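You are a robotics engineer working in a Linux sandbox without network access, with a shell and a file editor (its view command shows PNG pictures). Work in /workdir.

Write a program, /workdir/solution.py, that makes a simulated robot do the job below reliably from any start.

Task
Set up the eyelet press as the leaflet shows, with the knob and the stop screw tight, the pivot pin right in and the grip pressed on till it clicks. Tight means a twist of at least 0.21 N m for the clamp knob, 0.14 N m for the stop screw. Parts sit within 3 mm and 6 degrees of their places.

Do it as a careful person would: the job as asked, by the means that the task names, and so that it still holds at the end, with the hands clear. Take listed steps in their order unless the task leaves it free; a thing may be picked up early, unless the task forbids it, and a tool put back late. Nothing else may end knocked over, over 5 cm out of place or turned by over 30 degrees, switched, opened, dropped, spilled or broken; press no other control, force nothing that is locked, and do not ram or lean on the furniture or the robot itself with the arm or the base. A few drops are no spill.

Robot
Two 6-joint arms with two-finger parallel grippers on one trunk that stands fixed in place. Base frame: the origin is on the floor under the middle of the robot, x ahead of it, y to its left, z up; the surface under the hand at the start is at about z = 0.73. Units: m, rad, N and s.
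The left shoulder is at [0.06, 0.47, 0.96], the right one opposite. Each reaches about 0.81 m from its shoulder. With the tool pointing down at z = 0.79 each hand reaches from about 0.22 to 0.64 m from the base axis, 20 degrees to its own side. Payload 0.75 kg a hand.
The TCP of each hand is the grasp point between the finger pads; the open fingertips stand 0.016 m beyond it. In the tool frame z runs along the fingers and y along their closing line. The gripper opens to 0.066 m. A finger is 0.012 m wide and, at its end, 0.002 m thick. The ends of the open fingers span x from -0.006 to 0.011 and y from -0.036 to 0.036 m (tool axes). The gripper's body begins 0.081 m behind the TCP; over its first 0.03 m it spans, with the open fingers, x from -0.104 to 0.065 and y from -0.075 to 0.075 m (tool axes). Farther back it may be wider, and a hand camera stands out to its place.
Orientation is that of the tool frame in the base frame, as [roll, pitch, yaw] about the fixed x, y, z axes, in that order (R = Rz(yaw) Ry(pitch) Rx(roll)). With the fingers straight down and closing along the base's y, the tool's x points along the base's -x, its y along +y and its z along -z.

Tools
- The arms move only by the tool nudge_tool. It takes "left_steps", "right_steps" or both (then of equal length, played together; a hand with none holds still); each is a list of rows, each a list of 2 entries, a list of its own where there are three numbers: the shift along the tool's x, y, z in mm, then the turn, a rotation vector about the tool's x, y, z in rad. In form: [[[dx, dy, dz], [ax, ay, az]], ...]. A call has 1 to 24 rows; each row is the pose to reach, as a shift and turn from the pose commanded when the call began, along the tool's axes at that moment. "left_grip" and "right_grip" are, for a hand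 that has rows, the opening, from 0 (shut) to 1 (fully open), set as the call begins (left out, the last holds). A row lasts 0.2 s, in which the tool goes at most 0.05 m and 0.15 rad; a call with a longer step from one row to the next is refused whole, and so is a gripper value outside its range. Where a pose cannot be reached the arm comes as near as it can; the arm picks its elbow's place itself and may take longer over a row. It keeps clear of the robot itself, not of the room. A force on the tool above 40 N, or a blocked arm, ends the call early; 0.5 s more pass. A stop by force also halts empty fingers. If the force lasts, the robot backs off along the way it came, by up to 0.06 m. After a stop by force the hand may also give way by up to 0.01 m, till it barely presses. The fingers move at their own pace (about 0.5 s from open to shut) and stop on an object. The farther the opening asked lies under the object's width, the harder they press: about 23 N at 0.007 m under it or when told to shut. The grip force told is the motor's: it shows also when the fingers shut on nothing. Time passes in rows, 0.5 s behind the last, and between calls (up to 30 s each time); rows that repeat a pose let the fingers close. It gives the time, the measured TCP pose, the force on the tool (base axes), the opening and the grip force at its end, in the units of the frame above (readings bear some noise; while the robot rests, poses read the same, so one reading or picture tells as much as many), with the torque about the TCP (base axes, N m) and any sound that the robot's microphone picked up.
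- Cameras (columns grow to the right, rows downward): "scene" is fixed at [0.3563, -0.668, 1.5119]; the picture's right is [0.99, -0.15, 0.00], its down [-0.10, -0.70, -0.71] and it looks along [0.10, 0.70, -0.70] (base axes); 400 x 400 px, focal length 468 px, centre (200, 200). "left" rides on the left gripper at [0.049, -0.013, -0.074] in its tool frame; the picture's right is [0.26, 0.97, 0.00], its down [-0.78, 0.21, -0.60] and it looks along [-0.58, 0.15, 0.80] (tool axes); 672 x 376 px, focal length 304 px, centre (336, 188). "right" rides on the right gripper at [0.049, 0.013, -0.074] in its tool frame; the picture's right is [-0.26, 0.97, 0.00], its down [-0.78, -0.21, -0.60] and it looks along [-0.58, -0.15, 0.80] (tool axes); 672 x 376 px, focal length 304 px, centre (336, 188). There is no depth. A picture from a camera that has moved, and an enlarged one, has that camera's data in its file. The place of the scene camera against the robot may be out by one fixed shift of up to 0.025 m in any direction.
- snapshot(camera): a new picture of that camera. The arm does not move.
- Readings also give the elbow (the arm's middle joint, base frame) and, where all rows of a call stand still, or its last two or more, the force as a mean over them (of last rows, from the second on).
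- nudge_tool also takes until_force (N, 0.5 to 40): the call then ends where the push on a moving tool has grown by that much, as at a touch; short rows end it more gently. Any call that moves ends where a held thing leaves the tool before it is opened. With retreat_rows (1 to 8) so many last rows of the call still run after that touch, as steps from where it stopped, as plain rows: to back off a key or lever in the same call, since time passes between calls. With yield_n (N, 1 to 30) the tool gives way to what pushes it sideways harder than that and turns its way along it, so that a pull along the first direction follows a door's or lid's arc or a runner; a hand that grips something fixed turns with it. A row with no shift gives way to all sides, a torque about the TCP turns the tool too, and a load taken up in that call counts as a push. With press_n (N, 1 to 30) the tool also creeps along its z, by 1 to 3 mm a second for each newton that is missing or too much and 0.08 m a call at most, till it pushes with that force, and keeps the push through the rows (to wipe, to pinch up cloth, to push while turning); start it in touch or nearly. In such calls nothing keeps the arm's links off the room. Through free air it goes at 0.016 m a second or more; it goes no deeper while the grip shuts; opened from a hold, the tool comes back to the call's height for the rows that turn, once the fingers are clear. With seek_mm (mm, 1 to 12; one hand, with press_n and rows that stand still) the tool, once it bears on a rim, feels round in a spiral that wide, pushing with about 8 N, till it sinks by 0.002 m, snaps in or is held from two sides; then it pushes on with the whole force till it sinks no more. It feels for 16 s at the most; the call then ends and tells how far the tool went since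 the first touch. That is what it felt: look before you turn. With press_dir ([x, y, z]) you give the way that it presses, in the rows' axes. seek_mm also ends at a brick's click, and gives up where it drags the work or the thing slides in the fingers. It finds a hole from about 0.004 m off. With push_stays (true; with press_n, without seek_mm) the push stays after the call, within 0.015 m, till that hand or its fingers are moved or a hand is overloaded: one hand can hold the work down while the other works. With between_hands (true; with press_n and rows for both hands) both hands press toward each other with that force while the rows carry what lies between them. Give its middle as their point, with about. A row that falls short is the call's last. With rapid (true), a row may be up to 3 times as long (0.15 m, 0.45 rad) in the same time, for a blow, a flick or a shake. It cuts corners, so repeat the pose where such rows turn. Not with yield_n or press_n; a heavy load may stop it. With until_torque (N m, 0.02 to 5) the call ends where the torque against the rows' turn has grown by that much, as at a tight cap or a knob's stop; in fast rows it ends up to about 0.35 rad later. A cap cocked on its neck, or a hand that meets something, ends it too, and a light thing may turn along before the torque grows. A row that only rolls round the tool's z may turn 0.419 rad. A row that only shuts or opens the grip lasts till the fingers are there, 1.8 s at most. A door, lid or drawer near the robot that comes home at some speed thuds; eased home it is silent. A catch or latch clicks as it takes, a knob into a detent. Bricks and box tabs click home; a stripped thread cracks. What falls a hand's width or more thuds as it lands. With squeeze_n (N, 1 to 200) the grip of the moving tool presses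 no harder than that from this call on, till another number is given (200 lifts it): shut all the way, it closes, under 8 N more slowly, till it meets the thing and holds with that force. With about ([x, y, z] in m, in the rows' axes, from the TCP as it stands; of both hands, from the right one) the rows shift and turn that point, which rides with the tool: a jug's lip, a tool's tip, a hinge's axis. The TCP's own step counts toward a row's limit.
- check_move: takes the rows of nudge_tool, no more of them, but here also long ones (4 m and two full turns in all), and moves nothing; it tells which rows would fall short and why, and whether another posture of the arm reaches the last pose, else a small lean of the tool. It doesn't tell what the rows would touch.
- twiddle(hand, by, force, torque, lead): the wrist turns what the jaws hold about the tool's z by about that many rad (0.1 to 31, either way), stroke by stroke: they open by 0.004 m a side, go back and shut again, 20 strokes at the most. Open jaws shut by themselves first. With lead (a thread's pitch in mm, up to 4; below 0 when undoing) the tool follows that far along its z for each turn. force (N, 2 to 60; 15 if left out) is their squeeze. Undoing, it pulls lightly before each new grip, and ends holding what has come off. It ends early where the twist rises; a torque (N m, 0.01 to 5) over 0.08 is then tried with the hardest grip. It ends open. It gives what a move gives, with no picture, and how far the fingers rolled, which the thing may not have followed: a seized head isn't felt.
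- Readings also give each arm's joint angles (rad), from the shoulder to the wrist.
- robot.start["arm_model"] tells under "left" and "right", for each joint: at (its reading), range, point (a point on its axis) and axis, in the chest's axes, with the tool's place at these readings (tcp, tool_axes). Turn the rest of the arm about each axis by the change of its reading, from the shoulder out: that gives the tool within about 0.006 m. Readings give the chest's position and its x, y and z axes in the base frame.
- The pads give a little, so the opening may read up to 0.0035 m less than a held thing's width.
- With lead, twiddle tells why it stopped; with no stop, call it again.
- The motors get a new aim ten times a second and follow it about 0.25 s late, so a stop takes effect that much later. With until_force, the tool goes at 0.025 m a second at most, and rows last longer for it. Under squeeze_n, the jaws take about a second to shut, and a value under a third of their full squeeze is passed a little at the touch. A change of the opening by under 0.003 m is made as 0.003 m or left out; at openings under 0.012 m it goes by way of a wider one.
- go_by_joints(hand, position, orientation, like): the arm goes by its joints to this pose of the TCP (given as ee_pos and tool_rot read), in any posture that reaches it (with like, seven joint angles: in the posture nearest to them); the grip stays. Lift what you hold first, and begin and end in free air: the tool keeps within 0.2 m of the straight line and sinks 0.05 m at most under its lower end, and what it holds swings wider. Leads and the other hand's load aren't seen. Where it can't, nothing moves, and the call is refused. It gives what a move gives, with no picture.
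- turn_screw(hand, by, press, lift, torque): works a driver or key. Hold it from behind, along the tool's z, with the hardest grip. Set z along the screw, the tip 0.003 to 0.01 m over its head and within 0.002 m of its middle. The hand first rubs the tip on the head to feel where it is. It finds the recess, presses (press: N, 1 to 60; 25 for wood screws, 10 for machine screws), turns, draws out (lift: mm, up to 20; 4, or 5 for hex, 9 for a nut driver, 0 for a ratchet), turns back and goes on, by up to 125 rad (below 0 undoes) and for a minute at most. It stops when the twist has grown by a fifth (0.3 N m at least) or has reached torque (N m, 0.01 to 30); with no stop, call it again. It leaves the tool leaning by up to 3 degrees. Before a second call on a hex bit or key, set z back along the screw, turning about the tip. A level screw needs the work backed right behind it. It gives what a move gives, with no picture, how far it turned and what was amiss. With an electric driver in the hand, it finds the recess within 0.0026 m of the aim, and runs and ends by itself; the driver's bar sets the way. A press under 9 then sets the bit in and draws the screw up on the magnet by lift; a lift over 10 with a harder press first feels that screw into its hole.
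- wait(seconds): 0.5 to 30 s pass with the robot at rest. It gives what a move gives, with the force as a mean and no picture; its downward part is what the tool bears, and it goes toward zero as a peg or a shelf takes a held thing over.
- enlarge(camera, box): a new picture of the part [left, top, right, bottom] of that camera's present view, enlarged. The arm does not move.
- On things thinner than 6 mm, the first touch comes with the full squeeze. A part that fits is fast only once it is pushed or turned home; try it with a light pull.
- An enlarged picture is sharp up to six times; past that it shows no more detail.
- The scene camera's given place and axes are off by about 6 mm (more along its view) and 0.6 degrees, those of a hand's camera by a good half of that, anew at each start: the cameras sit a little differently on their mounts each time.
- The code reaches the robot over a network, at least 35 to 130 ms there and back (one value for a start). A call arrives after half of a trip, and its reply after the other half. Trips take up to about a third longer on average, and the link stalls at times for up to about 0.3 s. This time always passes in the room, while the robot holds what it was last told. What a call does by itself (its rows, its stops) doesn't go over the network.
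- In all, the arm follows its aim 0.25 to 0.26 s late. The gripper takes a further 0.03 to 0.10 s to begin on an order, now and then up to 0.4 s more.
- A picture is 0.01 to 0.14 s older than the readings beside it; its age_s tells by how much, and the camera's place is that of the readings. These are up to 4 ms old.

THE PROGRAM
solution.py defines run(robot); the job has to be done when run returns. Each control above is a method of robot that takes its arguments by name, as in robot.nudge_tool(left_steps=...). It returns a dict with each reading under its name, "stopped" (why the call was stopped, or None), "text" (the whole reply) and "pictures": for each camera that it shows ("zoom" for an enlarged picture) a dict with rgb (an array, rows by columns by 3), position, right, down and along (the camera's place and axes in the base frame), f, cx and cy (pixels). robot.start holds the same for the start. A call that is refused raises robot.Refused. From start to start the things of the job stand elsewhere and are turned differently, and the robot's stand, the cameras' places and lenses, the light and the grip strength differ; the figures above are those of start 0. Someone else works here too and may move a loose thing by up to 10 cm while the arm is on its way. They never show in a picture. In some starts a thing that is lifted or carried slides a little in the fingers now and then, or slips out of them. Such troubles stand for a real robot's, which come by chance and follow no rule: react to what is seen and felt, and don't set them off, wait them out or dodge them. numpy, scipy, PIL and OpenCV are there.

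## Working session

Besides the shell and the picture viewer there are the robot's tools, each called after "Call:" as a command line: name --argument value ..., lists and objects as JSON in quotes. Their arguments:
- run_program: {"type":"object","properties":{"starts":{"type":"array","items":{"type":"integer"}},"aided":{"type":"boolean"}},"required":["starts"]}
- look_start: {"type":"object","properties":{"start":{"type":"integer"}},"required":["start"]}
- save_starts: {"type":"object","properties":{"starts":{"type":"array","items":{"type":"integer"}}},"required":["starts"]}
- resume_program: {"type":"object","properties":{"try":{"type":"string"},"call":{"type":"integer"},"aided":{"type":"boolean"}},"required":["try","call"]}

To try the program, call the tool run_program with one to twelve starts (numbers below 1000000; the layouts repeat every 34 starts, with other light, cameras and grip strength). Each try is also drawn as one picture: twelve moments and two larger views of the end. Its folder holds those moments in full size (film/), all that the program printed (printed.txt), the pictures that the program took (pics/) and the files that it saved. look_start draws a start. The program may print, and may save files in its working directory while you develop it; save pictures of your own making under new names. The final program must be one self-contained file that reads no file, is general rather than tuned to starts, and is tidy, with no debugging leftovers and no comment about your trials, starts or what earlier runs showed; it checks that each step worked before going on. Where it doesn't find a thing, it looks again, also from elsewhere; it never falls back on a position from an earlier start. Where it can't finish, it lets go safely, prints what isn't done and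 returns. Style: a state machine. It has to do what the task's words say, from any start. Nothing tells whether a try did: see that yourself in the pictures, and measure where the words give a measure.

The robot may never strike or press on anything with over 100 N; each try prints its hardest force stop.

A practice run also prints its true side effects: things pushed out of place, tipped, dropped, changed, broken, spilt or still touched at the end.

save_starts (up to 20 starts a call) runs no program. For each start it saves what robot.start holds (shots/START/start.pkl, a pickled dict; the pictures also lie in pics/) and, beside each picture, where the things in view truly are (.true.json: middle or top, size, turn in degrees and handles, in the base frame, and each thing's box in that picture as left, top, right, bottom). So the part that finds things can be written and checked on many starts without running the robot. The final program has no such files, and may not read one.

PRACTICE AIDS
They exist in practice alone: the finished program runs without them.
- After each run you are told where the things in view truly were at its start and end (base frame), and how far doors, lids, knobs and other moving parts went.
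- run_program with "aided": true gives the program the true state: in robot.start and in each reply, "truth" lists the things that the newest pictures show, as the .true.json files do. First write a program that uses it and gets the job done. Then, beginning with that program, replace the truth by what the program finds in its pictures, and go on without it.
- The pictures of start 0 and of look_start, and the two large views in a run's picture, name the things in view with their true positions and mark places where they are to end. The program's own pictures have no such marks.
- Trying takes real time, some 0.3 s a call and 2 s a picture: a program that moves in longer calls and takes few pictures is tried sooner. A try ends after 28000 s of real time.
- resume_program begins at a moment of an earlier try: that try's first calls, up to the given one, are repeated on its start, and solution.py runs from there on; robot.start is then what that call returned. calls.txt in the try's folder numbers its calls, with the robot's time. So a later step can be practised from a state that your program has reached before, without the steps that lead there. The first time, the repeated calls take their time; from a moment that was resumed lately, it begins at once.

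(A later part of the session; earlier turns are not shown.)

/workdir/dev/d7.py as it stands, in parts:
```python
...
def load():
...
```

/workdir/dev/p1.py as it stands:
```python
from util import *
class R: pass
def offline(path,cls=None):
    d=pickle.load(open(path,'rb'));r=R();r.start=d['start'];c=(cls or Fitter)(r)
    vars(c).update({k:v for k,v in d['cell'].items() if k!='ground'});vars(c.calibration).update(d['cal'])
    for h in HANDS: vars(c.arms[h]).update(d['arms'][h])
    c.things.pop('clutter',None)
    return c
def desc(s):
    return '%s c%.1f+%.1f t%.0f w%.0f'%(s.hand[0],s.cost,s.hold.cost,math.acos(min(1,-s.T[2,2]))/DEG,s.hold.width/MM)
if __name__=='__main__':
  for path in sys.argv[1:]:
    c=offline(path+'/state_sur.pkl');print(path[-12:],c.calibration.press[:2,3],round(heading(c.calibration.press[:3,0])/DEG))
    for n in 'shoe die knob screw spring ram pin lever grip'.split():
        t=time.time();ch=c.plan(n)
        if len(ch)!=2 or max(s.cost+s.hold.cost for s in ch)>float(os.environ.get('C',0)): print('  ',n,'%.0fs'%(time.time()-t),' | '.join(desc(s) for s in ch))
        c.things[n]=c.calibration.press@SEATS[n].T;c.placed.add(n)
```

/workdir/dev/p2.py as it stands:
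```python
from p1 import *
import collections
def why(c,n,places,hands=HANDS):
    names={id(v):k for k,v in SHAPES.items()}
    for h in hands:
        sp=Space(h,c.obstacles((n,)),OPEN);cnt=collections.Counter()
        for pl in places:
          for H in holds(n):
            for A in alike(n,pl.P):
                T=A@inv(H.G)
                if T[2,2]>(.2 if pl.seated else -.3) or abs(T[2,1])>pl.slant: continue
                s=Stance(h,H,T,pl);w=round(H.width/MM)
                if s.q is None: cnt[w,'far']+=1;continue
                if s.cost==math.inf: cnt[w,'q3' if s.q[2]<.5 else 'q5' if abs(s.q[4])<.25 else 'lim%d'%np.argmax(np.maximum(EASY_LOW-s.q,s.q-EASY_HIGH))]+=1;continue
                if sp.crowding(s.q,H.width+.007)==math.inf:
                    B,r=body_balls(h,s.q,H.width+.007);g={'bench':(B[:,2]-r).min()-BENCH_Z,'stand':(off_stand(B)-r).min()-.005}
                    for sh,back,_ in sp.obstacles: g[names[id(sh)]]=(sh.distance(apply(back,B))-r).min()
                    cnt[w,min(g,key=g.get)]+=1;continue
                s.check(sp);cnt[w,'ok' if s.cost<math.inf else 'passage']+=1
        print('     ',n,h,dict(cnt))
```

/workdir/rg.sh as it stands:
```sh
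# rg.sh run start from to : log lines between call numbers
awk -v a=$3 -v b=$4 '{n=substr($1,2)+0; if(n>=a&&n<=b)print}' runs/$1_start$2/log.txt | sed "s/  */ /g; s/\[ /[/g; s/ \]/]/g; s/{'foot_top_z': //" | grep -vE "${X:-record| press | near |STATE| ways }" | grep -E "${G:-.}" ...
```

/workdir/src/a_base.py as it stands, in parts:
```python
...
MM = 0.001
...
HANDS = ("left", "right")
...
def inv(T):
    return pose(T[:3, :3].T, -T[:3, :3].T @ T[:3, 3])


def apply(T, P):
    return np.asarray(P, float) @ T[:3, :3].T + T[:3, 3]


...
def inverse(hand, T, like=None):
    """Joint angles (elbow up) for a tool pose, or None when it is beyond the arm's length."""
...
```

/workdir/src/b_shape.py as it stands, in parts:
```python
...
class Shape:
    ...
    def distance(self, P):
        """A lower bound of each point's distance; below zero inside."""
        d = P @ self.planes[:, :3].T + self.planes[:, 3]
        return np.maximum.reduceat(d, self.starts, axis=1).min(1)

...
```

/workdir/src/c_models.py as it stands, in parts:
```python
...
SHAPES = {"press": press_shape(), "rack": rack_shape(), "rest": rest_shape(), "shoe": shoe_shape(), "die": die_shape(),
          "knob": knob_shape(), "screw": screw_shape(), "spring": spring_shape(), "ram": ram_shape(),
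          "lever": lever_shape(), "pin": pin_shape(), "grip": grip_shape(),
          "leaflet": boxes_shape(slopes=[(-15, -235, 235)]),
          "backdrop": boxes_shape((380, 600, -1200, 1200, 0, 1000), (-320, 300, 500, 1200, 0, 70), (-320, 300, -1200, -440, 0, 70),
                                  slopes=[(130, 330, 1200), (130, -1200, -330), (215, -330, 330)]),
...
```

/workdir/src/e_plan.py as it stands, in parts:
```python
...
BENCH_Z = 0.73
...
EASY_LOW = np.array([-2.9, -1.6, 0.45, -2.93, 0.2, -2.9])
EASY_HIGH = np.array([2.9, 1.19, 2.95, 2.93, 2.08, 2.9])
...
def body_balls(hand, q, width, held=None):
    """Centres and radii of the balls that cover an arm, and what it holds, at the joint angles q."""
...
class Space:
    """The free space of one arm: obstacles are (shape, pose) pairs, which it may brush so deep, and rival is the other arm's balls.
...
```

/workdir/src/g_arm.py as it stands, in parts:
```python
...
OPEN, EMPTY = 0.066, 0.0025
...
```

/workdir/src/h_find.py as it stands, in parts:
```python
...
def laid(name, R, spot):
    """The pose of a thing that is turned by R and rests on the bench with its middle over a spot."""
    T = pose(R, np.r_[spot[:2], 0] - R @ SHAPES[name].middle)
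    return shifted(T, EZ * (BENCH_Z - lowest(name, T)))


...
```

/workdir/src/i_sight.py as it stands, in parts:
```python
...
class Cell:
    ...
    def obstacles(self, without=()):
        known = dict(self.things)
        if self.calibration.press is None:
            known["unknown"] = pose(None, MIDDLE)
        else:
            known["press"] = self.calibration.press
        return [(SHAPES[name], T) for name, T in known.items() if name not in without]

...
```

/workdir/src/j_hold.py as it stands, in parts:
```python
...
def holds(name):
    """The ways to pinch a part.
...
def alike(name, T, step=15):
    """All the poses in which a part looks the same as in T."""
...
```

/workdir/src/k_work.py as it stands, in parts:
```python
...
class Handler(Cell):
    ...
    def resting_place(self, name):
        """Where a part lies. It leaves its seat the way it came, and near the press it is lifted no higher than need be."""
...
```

```bash
cd /workdir; cat src/n_job.py
```

```text
# ------------------------------------------------------------------- the job

# The forces with which a part is pushed home while it is held, and afterwards with the fingertips.
PUSHES = {"shoe": (3,), "pin": (4, 7, 10), "grip": (8, 11, 14)}
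POKES = {"shoe": (1.5, 3), "pin": (2, 5, 9), "grip": range(4, 35, 3)}
# The part that, once fitted, keeps another from being taken out.
LOCKS = {"shoe": "knob", "die": "ram", "spring": "ram", "ram": "lever"}
# The job is given up after so many troubles with one part, or so many stops by force.
PATIENCE, MOST_KNOCKS = 22, 15


class Job(Finisher):
    """The state machine: each state does one step and gives the state that follows."""

    def __init__(self, robot):
        super().__init__(robot)
        self.part, self.moving, self.hand = "shoe", None, "left"
        self.secured, self.checked, self.unseen, self.unfelt, self.unwanted = set(), set(), set(), set(), set()
        self.calibrated, self.reviewed = False, False
        self.searches, self.repeats, self.troubles = (collections.Counter() for _ in range(3))

    def run(self):
        state, last = self.calibrating, None
        while state:
            note("STATE", state.__name__, self.part)
            try:
                state = state()
            except Exception as trouble:
                if str(trouble) != last:
                    print("Trouble while fitting the", self.part + ":", (last := str(trouble))[:80])
                note("TROUBLE", trouble, "" if isinstance(trouble, Trouble) else traceback.format_exc())
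                self.troubles[self.part] += 1
                state = self.recovering
            if state and (self.troubles[self.part] > PATIENCE or sum(arm.knocks for arm in self.arms.values()) > MOST_KNOCKS):
                state = self.finishing

    def calibrating(self):
        views = []
        for arm in self.arms.values():
            arm.reset()
        for hand in HANDS:
            self.park(OTHER[hand])
            self.find_press(hand)
            self.things = dict.fromkeys(("clutter", "backdrop"), self.calibration.press)
            views += self.calibrate(hand)
        self.things["leaflet"] = leaflet_pose(views, self.calibration.press)
        self.calibrated = True
        return self.choosing

    def missing(self):
        """The things that are to be looked for: all for a while, and the part that is due until it is found."""
        return [name for name in BOARDS[::-1] + tuple(SEATS) if name not in self.things and not self.holder(name)
                and (self.searches[name] < 2 or name in (self.part, MATES.get(self.part)))]

    def choosing(self):
        """Goes through the parts in the leaflet's order, and at the end checks them all once more."""
        due = [name for name in SEATS if name not in self.checked]
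        if not due and not self.reviewed:
            self.checked, self.reviewed = set(), True
            return self.choosing
        if not due:
            return self.finishing
        self.part = "pin" if self.steadying else due[0]
        jolted = "knob" in self.placed - self.secured and "die" not in self.placed and ("die" in self.things or self.searches["die"])
        if jolted and not self.held and self.repeats["knob"] < 4:
            return self.restoring
        if self.part in self.placed:
            return self.checking
        if self.missing():
            self.unwanted = set(SEATS)
        self.unwanted = {name for name in self.unwanted if self.holder(name)}
        if self.unwanted:
            return self.unloading
        if self.missing():
            return self.searching
        self.things.pop("clutter", None)
        return self.fetching

    def searching(self):
        """Looks for what is missing; a part that got lost may also have dropped back to where it was, or into its seat."""
        names = self.missing()
        name = names[0]
        names = [name] if name in BOARDS else names
        if name in self.last_seen:
            places = [self.last_seen[name]] + [stance.place.P for part, stance in self.pickups.items() if part == name]
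            places += [self.things[board] @ T for part, (board, T) in STOWED.items() if part == name and board in self.things]
            hole = self.frame("die") @ SEATS["die"].T
            if not any(self.confirm(name, Fit(T), cocked(hole) * (name == "die" and norm(gap(hole, T)[0]) < 0.02)) for T in places[:2]):
                self.survey(names, middle(name, places[0]), 0.07 * (1 + self.searches[name]))
        else:
            centre = apply(self.calibration.press, (-0.05, -0.25 if name == "rest" else 0.24, 0))
            self.survey(names, centre, 0.17 * (1 + self.searches[name]))
        for sought in names:
            self.searches[sought] = 0 if sought in self.things else self.searches[sought] + 1
        if name in self.things:
            if name in TWISTS and self.way_back(name) is not None and self.things[name][2, 2] > 0.995:
                self.placed.add(name)
            return self.choosing
        self.troubles[self.part] += 2 * (name in (self.part, MATES.get(self.part)))
        if name == self.part != "lever" and name in self.last_seen:
            self.things[name] = self.frame(name) @ SEATS[name].T
            self.placed.add(name)
        raise Trouble("the " + name + " was not found")

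    def next_moves(self):
        """The part to handle now and its stances. The pin has to be in hand before the lever goes to its seat."""
        if self.part != "lever":
            return self.plan_past_others(self.part)
        if self.holder("pin"):
            chain = self.plan("pin")
            return self.plan_past_others("lever") if len(chain) == 1 else ("pin", chain)
        name, chain = self.plan_past_others("lever")
        return self.plan_past_others("pin") if name == "lever" and 0 < len(chain) < 3 else (name, chain)

    def fetching(self):
        """Makes the next move toward holding the part that is due before its seat."""
        self.moving, chain = self.next_moves()
        note("PLAN", self.moving, " | ".join("%s c%.1f+%.1f t%.0f" % (s.hand[0], s.cost, s.hold.cost, math.acos(min(1, -s.T[2, 2])) / DEG) for s in chain))
        if not chain:
            return self.making_room
        self.hand, self.stances[self.moving] = chain[0].hand, chain[0]
        if chain[0].place.seated:
            return self.inserting
        if self.holder(self.moving):
            self.put(chain[0])
        else:
            self.troubles[self.part] += 0.25
            self.take(self.moving, chain[0])
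            self.unwanted = set() if chain[-1].place.seated else {self.moving}
        return self.choosing

    def making_room(self):
        """Eases the way for a part that cannot be handled, by gentle means first; a mate then books its stance before the other."""
        name = self.moving
        if self.impasses[name] > 1 and not self.held and self.rake(name):
            self.troubles[self.part] += 2
            return self.choosing
        self.unwanted, self.booked = set(SEATS), {}
        self.make_room(name)
        if name in MATES:
            self.plan(name)
        raise Trouble("there is no way to handle the " + name)

    def restoring(self):
        """Takes out a knob that has jolted the die from its seat; a shoe that it knocked back is pushed home once the die is in again."""
        self.repeats["knob"] += 1
        self.things["knob"] = SEATS["knob"].before(self.frame("knob"), THREAD)
        self.measure("shoe", self.hand, math.inf)
        self.checked, self.secured = self.checked | {"shoe"}, self.secured | {"shoe"}
        self.placed.remove("knob")
        self.forget("knob")
        if self.confirm("knob", Fit(SEATS["knob"].before(self.frame("knob"), THREAD))) and (chain := self.plan("knob", aside=True)):
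            self.moving, self.unwanted = "knob", {"knob"}
            self.take("knob", chain[0])
            return self.unloading
        return self.choosing

    def unloading(self):
        """Lays a held part on a clear spot of the bench, or else puts it back where it was; the ram would roll if it were dropped."""
        self.steadying, self.moving = None, max(self.unwanted)
        hand = self.holder(self.moving)
        self.withdraw(hand)
        for drop in (0,) if self.moving == "ram" else (0, 0.003, 0.008):
            if chain := self.plan(self.moving, aside=True, drop=drop):
                break
            self.impasses[self.moving] += 1
        self.check_grip(hand)
        self.put(chain[0] if chain else self.pickups[self.moving])
        return self.choosing

    def inserting(self):
        """Moves the part into its seat; one that has shifted in the fingers gets a new plan."""
        try:
            self.stances[self.part] = self.insert(self.stances[self.part])
        except Shifted:
            note("TROUBLE shifted")
            self.troubles[self.part] += 1
            return self.choosing
        if self.part != "lever":
            return self.releasing
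        self.steadying = self.hand
        return self.choosing

    def releasing(self):
        """Pushes the part home, if it is one that is pushed, and lets go of it."""
        arm, stance = self.arms[self.hand], self.stances[self.part]
        for force in () if self.part == "shoe" and self.release(stance) > STARTED / 2 else PUSHES.get(self.part, ()):
            if arm.clicked() or self.part == "pin" and self.misfit(self.hand)[0] < 0.0008:
                break
            if self.push(stance, 0, force):
                break
        self.placed.add(self.part)
        self.secured = self.secured | {self.part} if arm.clicked() and self.part == "grip" else self.secured - {self.part}
        self.let_go(stance)
        self.checked -= {"die"} if self.part == "knob" else set()
        return self.choosing

    def checking(self):
        """Looks whether the part sits as it should, and decides what it still needs."""
        name = self.part
        self.unseen.discard(name)
        locked = LOCKS.get(name) in self.placed
        if not self.measure(name, self.hand, 0.0022 if locked else math.inf):
            if locked or name in self.secured - {"shoe", "pin"} or self.reviewed and name == "lever":
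                self.checked.add(name)
                self.unseen.add(name)
                return self.choosing
            undone = {name, "pin", "grip"} if name == "lever" else {name}
            self.placed, self.checked = self.placed - undone, self.checked - undone
            self.forget(name)
            raise Trouble("the " + name + " is not in its seat")
        if self.steadying and self.shortfall(name) < 0.014:
            return self.handing_over
        if name not in self.secured:
            if name in TWISTS:
                return self.tightening
            if name == "grip" or name in POKES and self.shortfall(name) > 0.0007:
                return self.pressing
        if self.shortfall(name) > (0.0014 if name in (*TWISTS, "pin") else 0.0022):
            self.secured.discard(name)
            self.placed -= {name} - set(TWISTS) - set(POKES)
            raise Trouble("the " + name + " is not right in")
        if name == "grip" and norm(self.sway()) > 0.0013 + 0.0003 * self.repeats["lever"] ** 2:
            return self.straightening
        self.checked.add(name)
        if name == "die" and "knob" not in self.placed and self.shortfall("shoe") > 0.0007:
            self.checked.remove("shoe")
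            self.secured.discard("shoe")
        return self.choosing

    def handing_over(self):
        """Leaves the lever to the pin, unless the pin has gone under it and lifted it."""
        self.inspect(self.steadying)
        if norm(self.misfit(self.steadying)[1]) > 0.007:
            self.placed.remove("pin")
            raise Trouble("the pin has missed the lever's eye")
        self.part, self.hand, self.steadying = "lever", self.steadying, None
        return self.releasing

    def tightening(self):
        """Tightens a thread, and once more if the joints' friction hid the twist the first time."""
        if self.tighten(self.part):
            self.unfelt.discard(self.part)
        elif self.part not in self.unfelt:
            self.unfelt.add(self.part)
            return self.checking
        self.secured |= {self.part, SEATS[self.part].host}
        self.checked -= {"die"} if self.part == "knob" else set()
        return self.checking

    def pressing(self):
        """Presses the part home with the fingertips, harder each time that it has to be done again."""
        self.repeats[self.part] += 1
        self.checked -= {"die"} if self.part == "shoe" else set()
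        if not self.poke(self.part, np.minimum(np.multiply(POKES[self.part], self.repeats[self.part]), 34)) and self.part == "grip":
            raise Trouble("the grip has not clicked")
        self.secured.add(self.part)
        return self.checking

    def straightening(self):
        self.repeats["lever"] += 1
        self.straighten()
        return self.checking

    def recovering(self):
        """Finds out what the hands still hold and gets them clear; the part that gave trouble will be taken up afresh."""
        for hand, (name, _) in list(self.held.items()):
            self.arms[hand].grip(0)
            if self.arms[hand].width < EMPTY:
                self.things[name] = self.arms[hand].tool() @ self.held.pop(hand)[1]
                if name == self.at_seat != "lever":
                    self.placed.add(name)
                else:
                    self.forget(name)
        if self.steadying and not (self.holder("lever") and "pin" in self.placed):
            self.steadying, self.unwanted = None, set(MATES)
        self.unwanted.add(self.moving)
        self.checked -= {"die", "spring"} if self.part == "ram" else {SEATS[self.part].host} - self.secured
        for hand in set(HANDS) - {self.steadying}:
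            self.withdraw(hand)
        return self.choosing if self.calibrated else self.calibrating

    def finishing(self):
        """Lays down what the hands still hold, takes them clear of the press and reports."""
        self.steadying = None
        for hand in HANDS * 2:
            try:
                if hand in self.held:
                    self.unwanted = {self.held[hand][0]}
                    self.unloading()
                self.park(hand)
            except Exception as trouble:
                print("The", hand, "hand was held up on its way clear:", trouble)
                self.held.pop(hand, None)
                self.arms[hand].opening = OPEN
        due = [name for name in SEATS if name not in self.checked - self.unseen - self.unfelt]
        print("Not fitted, or not confirmed: " + ", ".join(due) if due else "The press is set up.")
```

```bash
cd /workdir/dev; cat > q10.py <<'E'
from p2 import *
import pickle,glob
c=offline('../runs/082_start327/state_end.pkl',Job);n='die'
c.things[n]=laid(n,np.eye(3),np.array([.622,.024,.74]))
f=glob.glob('../shots/*/start.pkl')[0]
S=pickle.load(open(f,'rb'))
m=S['arm_model']['left'];print({k:v for k,v in m.items() if k in('range','at')})
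names={id(v):k for k,v in SHAPES.items()}
pl=c.resting_place(n);out=[]
for h in HANDS:
    sp=Space(h,c.obstacles((n,)),OPEN)
    for H in holds(n):
        for A in alike(n,pl.P,5):
            T=A@inv(H.G)
            if T[2,2]>0 or abs(T[2,1])>pl.slant: continue
            q=inverse(h,T)
            if q is None: continue
            v=np.maximum(EASY_LOW-q,q-EASY_HIGH)
            B,r=body_balls(h,q,H.width+.007);g={'bench':(B[:,2]-r).min()-BENCH_Z}
            for sh,back,_ in sp.obstacles: g[names[id(sh)]]=(sh.distance(apply(back,B))-r).min()
            w=min(g,key=g.get)
            out.append((max(v.max(),0)*0.1+max(-g[w],0),round(float(v.max()),2),h,int(v.argmax()),q.round(2),T[:3,2].round(2),w,round(float(g[w]/MM),1)))
out.sort(key=lambda o:o[0])
for o in out[:10]: print(o[1:])
for o in [o for o in out if o[2]=='right'][:10]: print(o[1:])
E
python q10.py; sed -n 60,148p ../src/a_base.py
```

```text
{'at': [0.88541, 0.18832, 0.0, 1.34041, 0.00017, 1.62857, 0.88471], 'range': [[-3.05433, 3.05433], [-1.81514, 1.22173], [0.0, 0.0], [0.03491, 3.10669], [-3.05433, 3.05433], [-1.8326, 2.19911], [-3.05433, 3.05433]]}
(0.03, 'left', 1, array([ 0.53,  1.22,  0.88,  1.43,  0.52, -1.74]), array([ 0.37, -0.78, -0.5 ]), 'screw', -4.8)
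(0.04, 'left', 1, array([ 0.53,  1.23,  0.88,  1.43,  0.52, -1.75]), array([ 0.37, -0.78, -0.5 ]), 'rack', -6.6)
(0.03, 'left', 1, array([ 0.54,  1.22,  0.83,  1.16,  0.53, -1.48]), array([ 0.35, -0.74, -0.57]), 'press', -7.5)
(-0.0, 'left', 1, array([ 0.55,  1.19,  0.96,  1.55,  0.43, -1.82]), array([ 0.43, -0.75, -0.5 ]), 'press', -10.5)
(0.0, 'left', 1, array([ 0.55,  1.19,  0.95,  1.56,  0.43, -1.82]), array([ 0.43, -0.75, -0.5 ]), 'press', -10.8)
(0.04, 'left', 1, array([ 0.54,  1.23,  0.82,  1.16,  0.53, -1.48]), array([ 0.35, -0.74, -0.57]), 'press', -7.7)
(0.01, 'left', 1, array([ 0.55,  1.2 ,  0.95,  1.56,  0.43, -1.83]), array([ 0.43, -0.75, -0.5 ]), 'press', -11.0)
(0.04, 'left', 1, array([ 0.54,  1.23,  0.82,  1.17,  0.53, -1.48]), array([ 0.35, -0.74, -0.57]), 'press', -7.9)
(0.01, 'left', 1, array([ 0.56,  1.2 ,  1.07,  2.25,  0.49, -2.46]), array([ 0.54, -0.77, -0.34]), 'bench', -11.9)
(0.05, 'left', 1, array([ 0.53,  1.24,  0.85,  1.4 ,  0.52, -1.71]), array([ 0.37, -0.78, -0.5 ]), 'screw', -8.4)
(0.09, 'right', 1, array([ 0.7 ,  1.28,  0.9 ,  2.83,  0.27, -2.87]), array([ 0.66,  0.66, -0.34]), 'press', -16.4)
(0.1, 'right', 1, array([ 0.67,  1.29,  0.88,  2.45,  0.3 , -2.54]), array([ 0.6 ,  0.72, -0.34]), 'press', -15.4)
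(0.08, 'right', 1, array([ 0.7 ,  1.27,  0.91,  2.82,  0.27, -2.87]), array([ 0.66,  0.66, -0.34]), 'press', -17.9)
(0.09, 'right', 1, array([ 0.67,  1.28,  0.88,  2.44,  0.3 , -2.54]), array([ 0.6 ,  0.72, -0.34]), 'press', -17.9)
(0.1, 'right', 1, array([ 0.7 ,  1.29,  0.89,  2.83,  0.27, -2.87]), array([ 0.66,  0.66, -0.34]), 'bench', -17.4)
(0.12, 'right', 1, array([ 0.64,  1.31,  0.83,  2.14,  0.36, -2.28]), array([ 0.54,  0.77, -0.34]), 'press', -15.4)
(0.11, 'right', 1, array([ 0.67,  1.3 ,  0.84,  2.4 ,  0.29, -2.49]), array([ 0.6 ,  0.72, -0.34]), 'press', -16.4)
(0.12, 'right', 1, array([ 0.67,  1.31,  0.83,  2.4 ,  0.29, -2.49]), array([ 0.6 ,  0.72, -0.34]), 'bench', -16.0)
(0.11, 'right', 1, array([ 0.67,  1.3 ,  0.87,  2.45,  0.3 , -2.54]), array([ 0.6 ,  0.72, -0.34]), 'bench', -17.4)
(0.1, 'right', 1, array([ 0.7 ,  1.29,  0.86,  2.8 ,  0.25, -2.84]), array([ 0.66,  0.66, -0.34]), 'press', -18.4)
    return np.asarray(P, float) @ T[:3, :3].T + T[:3, 3]


def shifted(T, d):
    return pose(T[:3, :3], T[:3, 3] + d)


def turned(T, v, about):
    """T turned by the rotation vector v about a point, both in T's parent frame."""
    R = rot(v)
    return pose(R @ T[:3, :3], R @ (T[:3, 3] - about) + about)


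def spun(T, angle):
    """T turned about its own z."""
    return T @ pose(rot(EZ * angle))


def gap(A, B):
    """Shift and turn, in the parent's axes, that lead from pose A to pose B."""
    return B[:3, 3] - A[:3, 3], rotvec(B[:3, :3] @ A[:3, :3].T)


def blend(A, B, s):
    d, w = gap(A, B)
    return pose(rot(w * s) @ A[:3, :3], A[:3, 3] + d * s)


def swing(a, b):
    """The shortest rotation vector that takes direction a to direction b."""
    c = np.cross(a, b)
    if norm(c) < 1e-9 and np.dot(a, b) < 0:
        return unit(np.cross(a, EX if abs(a[0]) < 0.8 else EY)) * math.pi
    return unit(c) * math.atan2(norm(c), np.dot(a, b))


def heading(v):
    return math.atan2(v[1], v[0])


def tool_axes(yaw, tilt):
    """Fingers down, then leaned by tilt so that they point toward the heading yaw."""
    return rot(EZ * yaw) @ rot(EY * (math.pi - tilt))


# -------------------------------------------------------------- kinematics

SIDE = {"left": -1.0, "right": 1.0}
SHOULDER = {"left": np.array([0.06, 0.47, 0.96]), "right": np.array([0.06, -0.47, 0.96])}
LINKS = np.array([[0, 0, 0], [0.05955, 0, 0.3], [0, 0, 0.2], [0, 0, 0.1], [0, 0, 0.1047], [0, 0, 0.095]])


def joint_frames(hand, q):
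    """Points and axes of the six joints, and the tool's pose."""
    R, p = np.eye(3), SHOULDER[hand].copy()
    points, axes = np.empty((6, 3)), np.empty((6, 3))
    for j in range(6):
        local = EY if j in (1, 2, 4) else EZ * SIDE[hand]
        points[j], axes[j] = p, R @ local
        R = R @ rot(local * q[j])
        p = p + R @ LINKS[j]
    return points, axes, pose(R, p)


def forward(hand, q):
    return joint_frames(hand, q)[2]


def inverse(hand, T, like=None):
    """Joint angles (elbow up) for a tool pose, or None when it is beyond the arm's length."""
    w = T[:3, 3] - (LINKS[4, 2] + LINKS[5, 2]) * T[:3, 2] - SHOULDER[hand]
    upper, fore = norm(LINKS[1]), LINKS[2, 2] + LINKS[3, 2]
    kink = math.atan2(LINKS[1, 0], LINKS[1, 2])
    c = (w @ w - upper ** 2 - fore ** 2) / (2 * upper * fore)
    if abs(c) >= 1:
        return None
    bend = math.acos(c)
    a = heading(w)
    lean = math.atan2(math.hypot(w[0], w[1]), w[2]) - math.atan2(fore * math.sin(bend), upper + fore * c)
    q2, q3 = lean - kink, bend + kink
    W = (rot(EZ * a) @ rot(EY * (q2 + q3))).T @ T[:3, :3]
    q5 = math.acos(min(1, max(-1, W[2, 2])))
    q4, q6 = math.atan2(W[1, 2], W[0, 2]), math.atan2(W[2, 1], -W[2, 0])
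    s = SIDE[hand]
    q = np.array([s * a, q2, q3, s * q4, q5, s * q6])
    if like is None:
        return q
    flipped = np.array([s * a, q2, q3, s * wrap(q4 + math.pi), -q5, s * wrap(q6 + math.pi)])
    return min(q, flipped, key=lambda v: norm(v - like))
```

```bash
cd /workdir; G='STATE|PLAN|TROUBLE|MOVED|record|gripped|TRUE die|STOPPED' X='choosing' W=125 bash rg.sh 082 325 255 720 | head -110
```

```text
[305] TROUBLE the die was not found 
[305] STATE recovering die
[305] STATE checking shoe
[309] STATE checking die
[327] TRUE die [193.43 -166.07 10.38] yaw 120.0 tilt 90 
[327] TROUBLE the die is not in its seat 
[327] STATE recovering die
[327] STATE checking shoe
[330] STATE searching die
[459] TROUBLE the die was not found 
[459] STATE recovering die
[459] STATE checking shoe
[463] STATE checking die
[479] TRUE die [193.62 -166.41 10.33] yaw 120.0 tilt 90 
[479] TROUBLE the die is not in its seat 
[479] STATE recovering die
[479] STATE checking shoe
[482] STATE searching die
[602] TROUBLE the die was not found 
[602] STATE recovering die
[602] STATE checking shoe
[605] STATE checking die
[622] TRUE die [193.58 -166.57 10.29] yaw 120.0 tilt 90 
[622] TROUBLE the die is not in its seat 
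[622] STATE recovering die
[622] STATE checking shoe
[625] STATE searching die
```

```bash
cd /workdir; G='STATE|PLAN|TROUBLE|MOVED|record|gripped|TRUE die|STOPPED|try die' X='choosing' W=125 bash rg.sh 082 325 185 305 | head -40; echo ...;  G='STATE|PLAN|TROUBLE|MOVED|record|gripped|TRUE die|STOPPED|try die' X='choosing' W=125 bash rg.sh 082 325 625 830 | tail -32; grep -n "def survey" -A62 src/i_sight.py
```

```text
[187] STATE fetching die
[187] PLAN die r c1.2+2.0 t55 | r c9.1+2.0 t55
[190] record die 0.727 [527.11 -198.27 741.97] [-0. 0. 1.] -1.4
[192] record die 0.721 [527.37 -198.6 742.05] [-0. 0. 1.] -1.53
[198] gripped die 20.5 32.6
[200] STATE fetching die
[200] PLAN die r c11.5+0.0 t55
[200] STATE inserting die
[202] STOPPED nudge_tool stopped in row 22 (right hand): the held thing left the tool; the commanded pose is now the measured
[204] TROUBLE the right arm was stopped: the held thing left the tool 
[204] STATE recovering die
[205] STATE checking shoe
[208] STATE searching die
[210] try die 0.467 310 0.666 False False True [670.77 -291.82 742.89] 0.824
[212] try die 0.0802 341 1 False False False [499.21 -197.52 741.83] -0.165
[216] try die 0.276 269 0.724 False False False [484.37 -31.92 741.45] 0.4
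[217] try die 0.69 168 0.94 False False False [507.17 -368.76 755.6] 14
[220] try die 0.432 300 0.72 False False False [507.16 -373.96 753.08] 11.7
[221] try die 0.412 152 0.825 False False False [455.69 -297.59 752.84] 11.8
[222] try die 0.357 46 0.361 True False False [481.66 -444.13 754.02] 12.1
[223] try die 0.361 312 0 False False False [432.94 -112.28 750.84] 9.7
[224] try die 0.301 313 0.814 False False False [571.32 -415.55 750.96] 9.13
[227] try die 0.307 262 0.541 False False False [503.14 -370.16 751.84] 10.8
[231] try die 0.336 160 0.574 True False False [480.51 -448.7 754.5] 11.9
[232] try die 0.241 322 0.582 False False False [419.28 -361.58 752.98] 12.2
[233] try die 0.393 296 0.611 False False False [505.61 -372.65 753.54] 12.3
[234] try die 0.377 256 0.573 False False False [453.61 -306.33 753.66] 12.6
[235] try die 0.27 318 0.872 False False False [570.66 -420.53 752.34] 11.1
[239] try die 0.268 236 0.471 False False False [399.01 -362.79 752.32] 11.6
[240] try die 0.306 157 0.176 True False False [395.92 -348.16 752.41] 11.6
[241] try die 0.409 224 0.285 False True False [447.24 -230.62 759.08] 17.4
[245] try die 0 0 0.058 False False False [323.33 -35.71 740.78] 1.11e-13
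[246] try die 0 0 0.347 False False False [334.34 -16.88 740.78] 1.11e-13
[247] try die 0.283 229 0.445 True False False [476.97 -31.18 742.86] 0.23
[248] try die 0 0 0.000585 False False False [355.61 -68.79 741.] 0
[249] try die 0.334 248 0.162 False False False [433.36 28.89 753.86] 11.2
[252] try die 0.0571 31 0.298 False False False [372.57 -54.4 741.07] 0.0476
[253] try die 0 0 0 False False False [385.98 -116.08 755.] 14
[254] try die 0.423 211 0.21 False False False [430.7 27.62 756.83] 14
[255] try die 0.386 266 0.157 False False False [421.38 -83.52 754.06] 13
...
[737] PLAN die r c3.1+0.0 t37 | r c0.4+2.1 t2 | r c4.6+2.1 t60
[746] MOVED die by [-1.1 8.17 -2.] tilt 63 60 since 745
[750] try die 0.639 338 0.995 False False False [319.45 -10.45 740.12] -0.586
[750] record die 0.639 [319.43 -10.47 740.67] [0.79 0.37 0.49] 0.586
[750] STATE fetching die
[750] PLAN die r c0.4+2.1 t1 | r c4.6+2.1 t60
[752] record die 0.584 [318.92 -10.49 740.65] [0.79 0.37 0.49] 0.476
[754] record die 0.551 [318.93 -10.46 740.65] [0.79 0.37 0.49] 0.435
[757] gripped die 20.5 33.1
[759] STATE fetching die
[759] PLAN die r c3.8+0.0 t62
[759] STATE inserting die
[773] STATE releasing die
[776] STATE checking die
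[782] TRUE die [-3.55 0.07 25.4] yaw -113.0 tilt 0 
[782] STATE fetching knob
[782] PLAN knob r c2.2+2.9 t10 | r c0.5+2.9 t10 | r c0.8+1.6 t30 | r c0.7+1.6 t60
[787] record knob 0.708 [461.12 -24.34 743.6] [0.99 0.15 -0.] -0.0209
[789] record knob 0.686 [461.5 -24.47 743.6] [0.99 0.15 -0.] 0.0125
[792] gripped knob 26.5 32.7
[794] STATE fetching knob
[794] PLAN knob r c0.6+0.0 t11 | r c0.8+1.6 t30 | r c0.7+1.6 t60
[803] MOVED knob by [2.98 -0.33 0.] tilt 89 90 since 802
[805] record knob 0.721 [282.71 -100.94 743.46] [-0.01 1. -0.] 0.0844
[805] STATE fetching knob
[805] PLAN knob r c0.7+1.6 t30 | r c0.7+1.6 t60
[808] record knob 0.728 [282.77 -101.15 743.46] [-0. 1. -0.] -0.0281
[810] record knob 0.72 [283.04 -101.15 743.44] [-0.01 1. -0.] 0.136
[815] gripped knob 26.2 32.9
[817] STATE fetching knob
[817] PLAN knob r c0.7+0.0 t60
[817] STATE inserting knob
345:    def survey(self, names, centre, spread_by, views=14):
346-        """Looks about the bench, first round a centre, until the things are found; gives those that were not."""
347-        self.dead_ends = []
348-        pictures = itertools.islice(self.roam(centre, spread_by), views)
349-        while missing := [name for name in names if name not in self.things]:
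350-            hand, view = next(pictures, (None, None))
351-            if view is None:
352-                break
353-            show("survey", view)
354-            for name, fit in self.scan(hand, view, missing):
355-                if name not in self.things:
356-                    self.confirm(name, fit)
357-        return missing
358-
359-    def in_sight(self, hand, name):
360-        """Whether a hand's camera has enough of a thing in view; the lever has to show both its ends, or its length tells nothing."""
361-        shape, T, camera = SHAPES[name], self.things[name], self.arms[hand].camera()
362-        ends = middle(name, T) + np.outer((-1, 1), T[:3, 2]) * shape.radius * (name == "lever")
363-        P, screens = apply(T, shape.P[::len(shape.P) // 40]), self.screens(hand, (name, "shoe") + BOARDS)
364-        hidden = np.any([screen.hides(apply(inv(S), P), apply(inv(S), camera[:3, 3]), 0) for screen, S in screens], axis=0)
365-        note("  in sight", name, hidden.mean())
366-        return hidden.mean() < 0.6 and all(abs(x) < 0.95 * z and abs(y) < 0.52 * z for x, y, z in apply(inv(camera), ends))
367-
368-    def sharpen(self, hand, name):
369-        """Looks closely at a resting thing; tells whether it is still about where it was."""
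370-        shape, T, others = SHAPES[name], self.things[name], self.screens(hand, [name])
371-        view = self.look(hand, middle(name, T), shape.radius + 0.018)
372-        rough = view.crop(middle(name, T), shape.radius + 0.02, 2200)
373-        starts, fits = lookalikes(name, T), []
374-        for start in starts + [slid(rough, shape, S, 18, others)[1] for S in starts]:
375-            start = fit_edges(shape, start, [rough], looseness(name, start, 0.003, 0.002, 0.03), others, (4, 3, 2), most=300).T
376-            fits.append(fit_edges(shape, start, [view], looseness(name, start, 0.003, 0.002, 0.03), others, (3, 2, 1.3)))
377-        note("  ways", name, [round(merit(f), 2) for f in fits])
378-        fit = max(fits, key=lambda f: standing(name, f, T) - 5 * norm(middle(name, f.T) - middle(name, T)))
379-        if merit(fit) < 0.62 and not (name in STOWED and merit(fit) > 0.45):
380-            again = recognise(name, view, middle(name, T), 0.02, others, thorough=True)
381-            if merit(again) > merit(fit) + 0.07 and self.credit(hand, name, again, view) > 0.5:
382-                fit = again
383-        show("sharp_" + name, view, [(shape, fit.T)], others)
384-        if merit(fit) > 0.42:
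385-            self.record(name, fit)
386-        return merit(fit) > 0.42
387-
388-    def inspect(self, hand, view=None):
389-        """Measures how a part sits in the fingers, but for the lever's slide and roll; tells whether it was made out there."""
390-        arm, (name, held) = self.arms[hand], self.held[hand]
391-        shape = SHAPES[name]
392-        view = view or self.look(hand, middle(name, arm.tool() @ held), shape.radius + 0.014)
393-        tool, others = arm.tool(), self.screens(hand, [name])
394-
395-        def refit(T, widths):
396-            prior = spread((0.003, 0.0006, 0.003), (0.03, 0.2, 0.03), tool[:3, :3])
397-            slide, spin = np.r_[T[:3, 2], 0, 0, 0], np.r_[0, 0, 0, T[:3, 2]]
398-            if name == "lever":
399-                prior = prior + np.outer(slide, slide) / 0.0002 ** 2 + np.outer(spin, spin) / 0.001 ** 2
400-            if name in SPINS:
401-                prior = np.linalg.inv(np.linalg.inv(prior) + np.outer(spin, spin) * 0.6 ** 2)
402-            return fit_edges(shape, T, [view], pinned(prior, T, apply(tool, PINCH)), others, widths, most=400)
403-
404-        T = tool @ held
405-        starts = lookalikes(name, T) if name == "shoe" else [T]
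406-        fits = [refit(S, widths) for S in starts for widths in ((12, 7, 4, 2.5, 2), (4, 2.5, 2))]
407-        note("  ways held", name, [round(merit(f), 2) for f in fits])
```

```bash
cd /workdir; python dev/strip.py; cmp solution.py dev/old/solution_082.py && echo same; wc solution.py
```

```text
unused top: []
unused methods: []
unused attrs: []
3169 lines; long: []
same
  3169  21332 166844 solution.py
```

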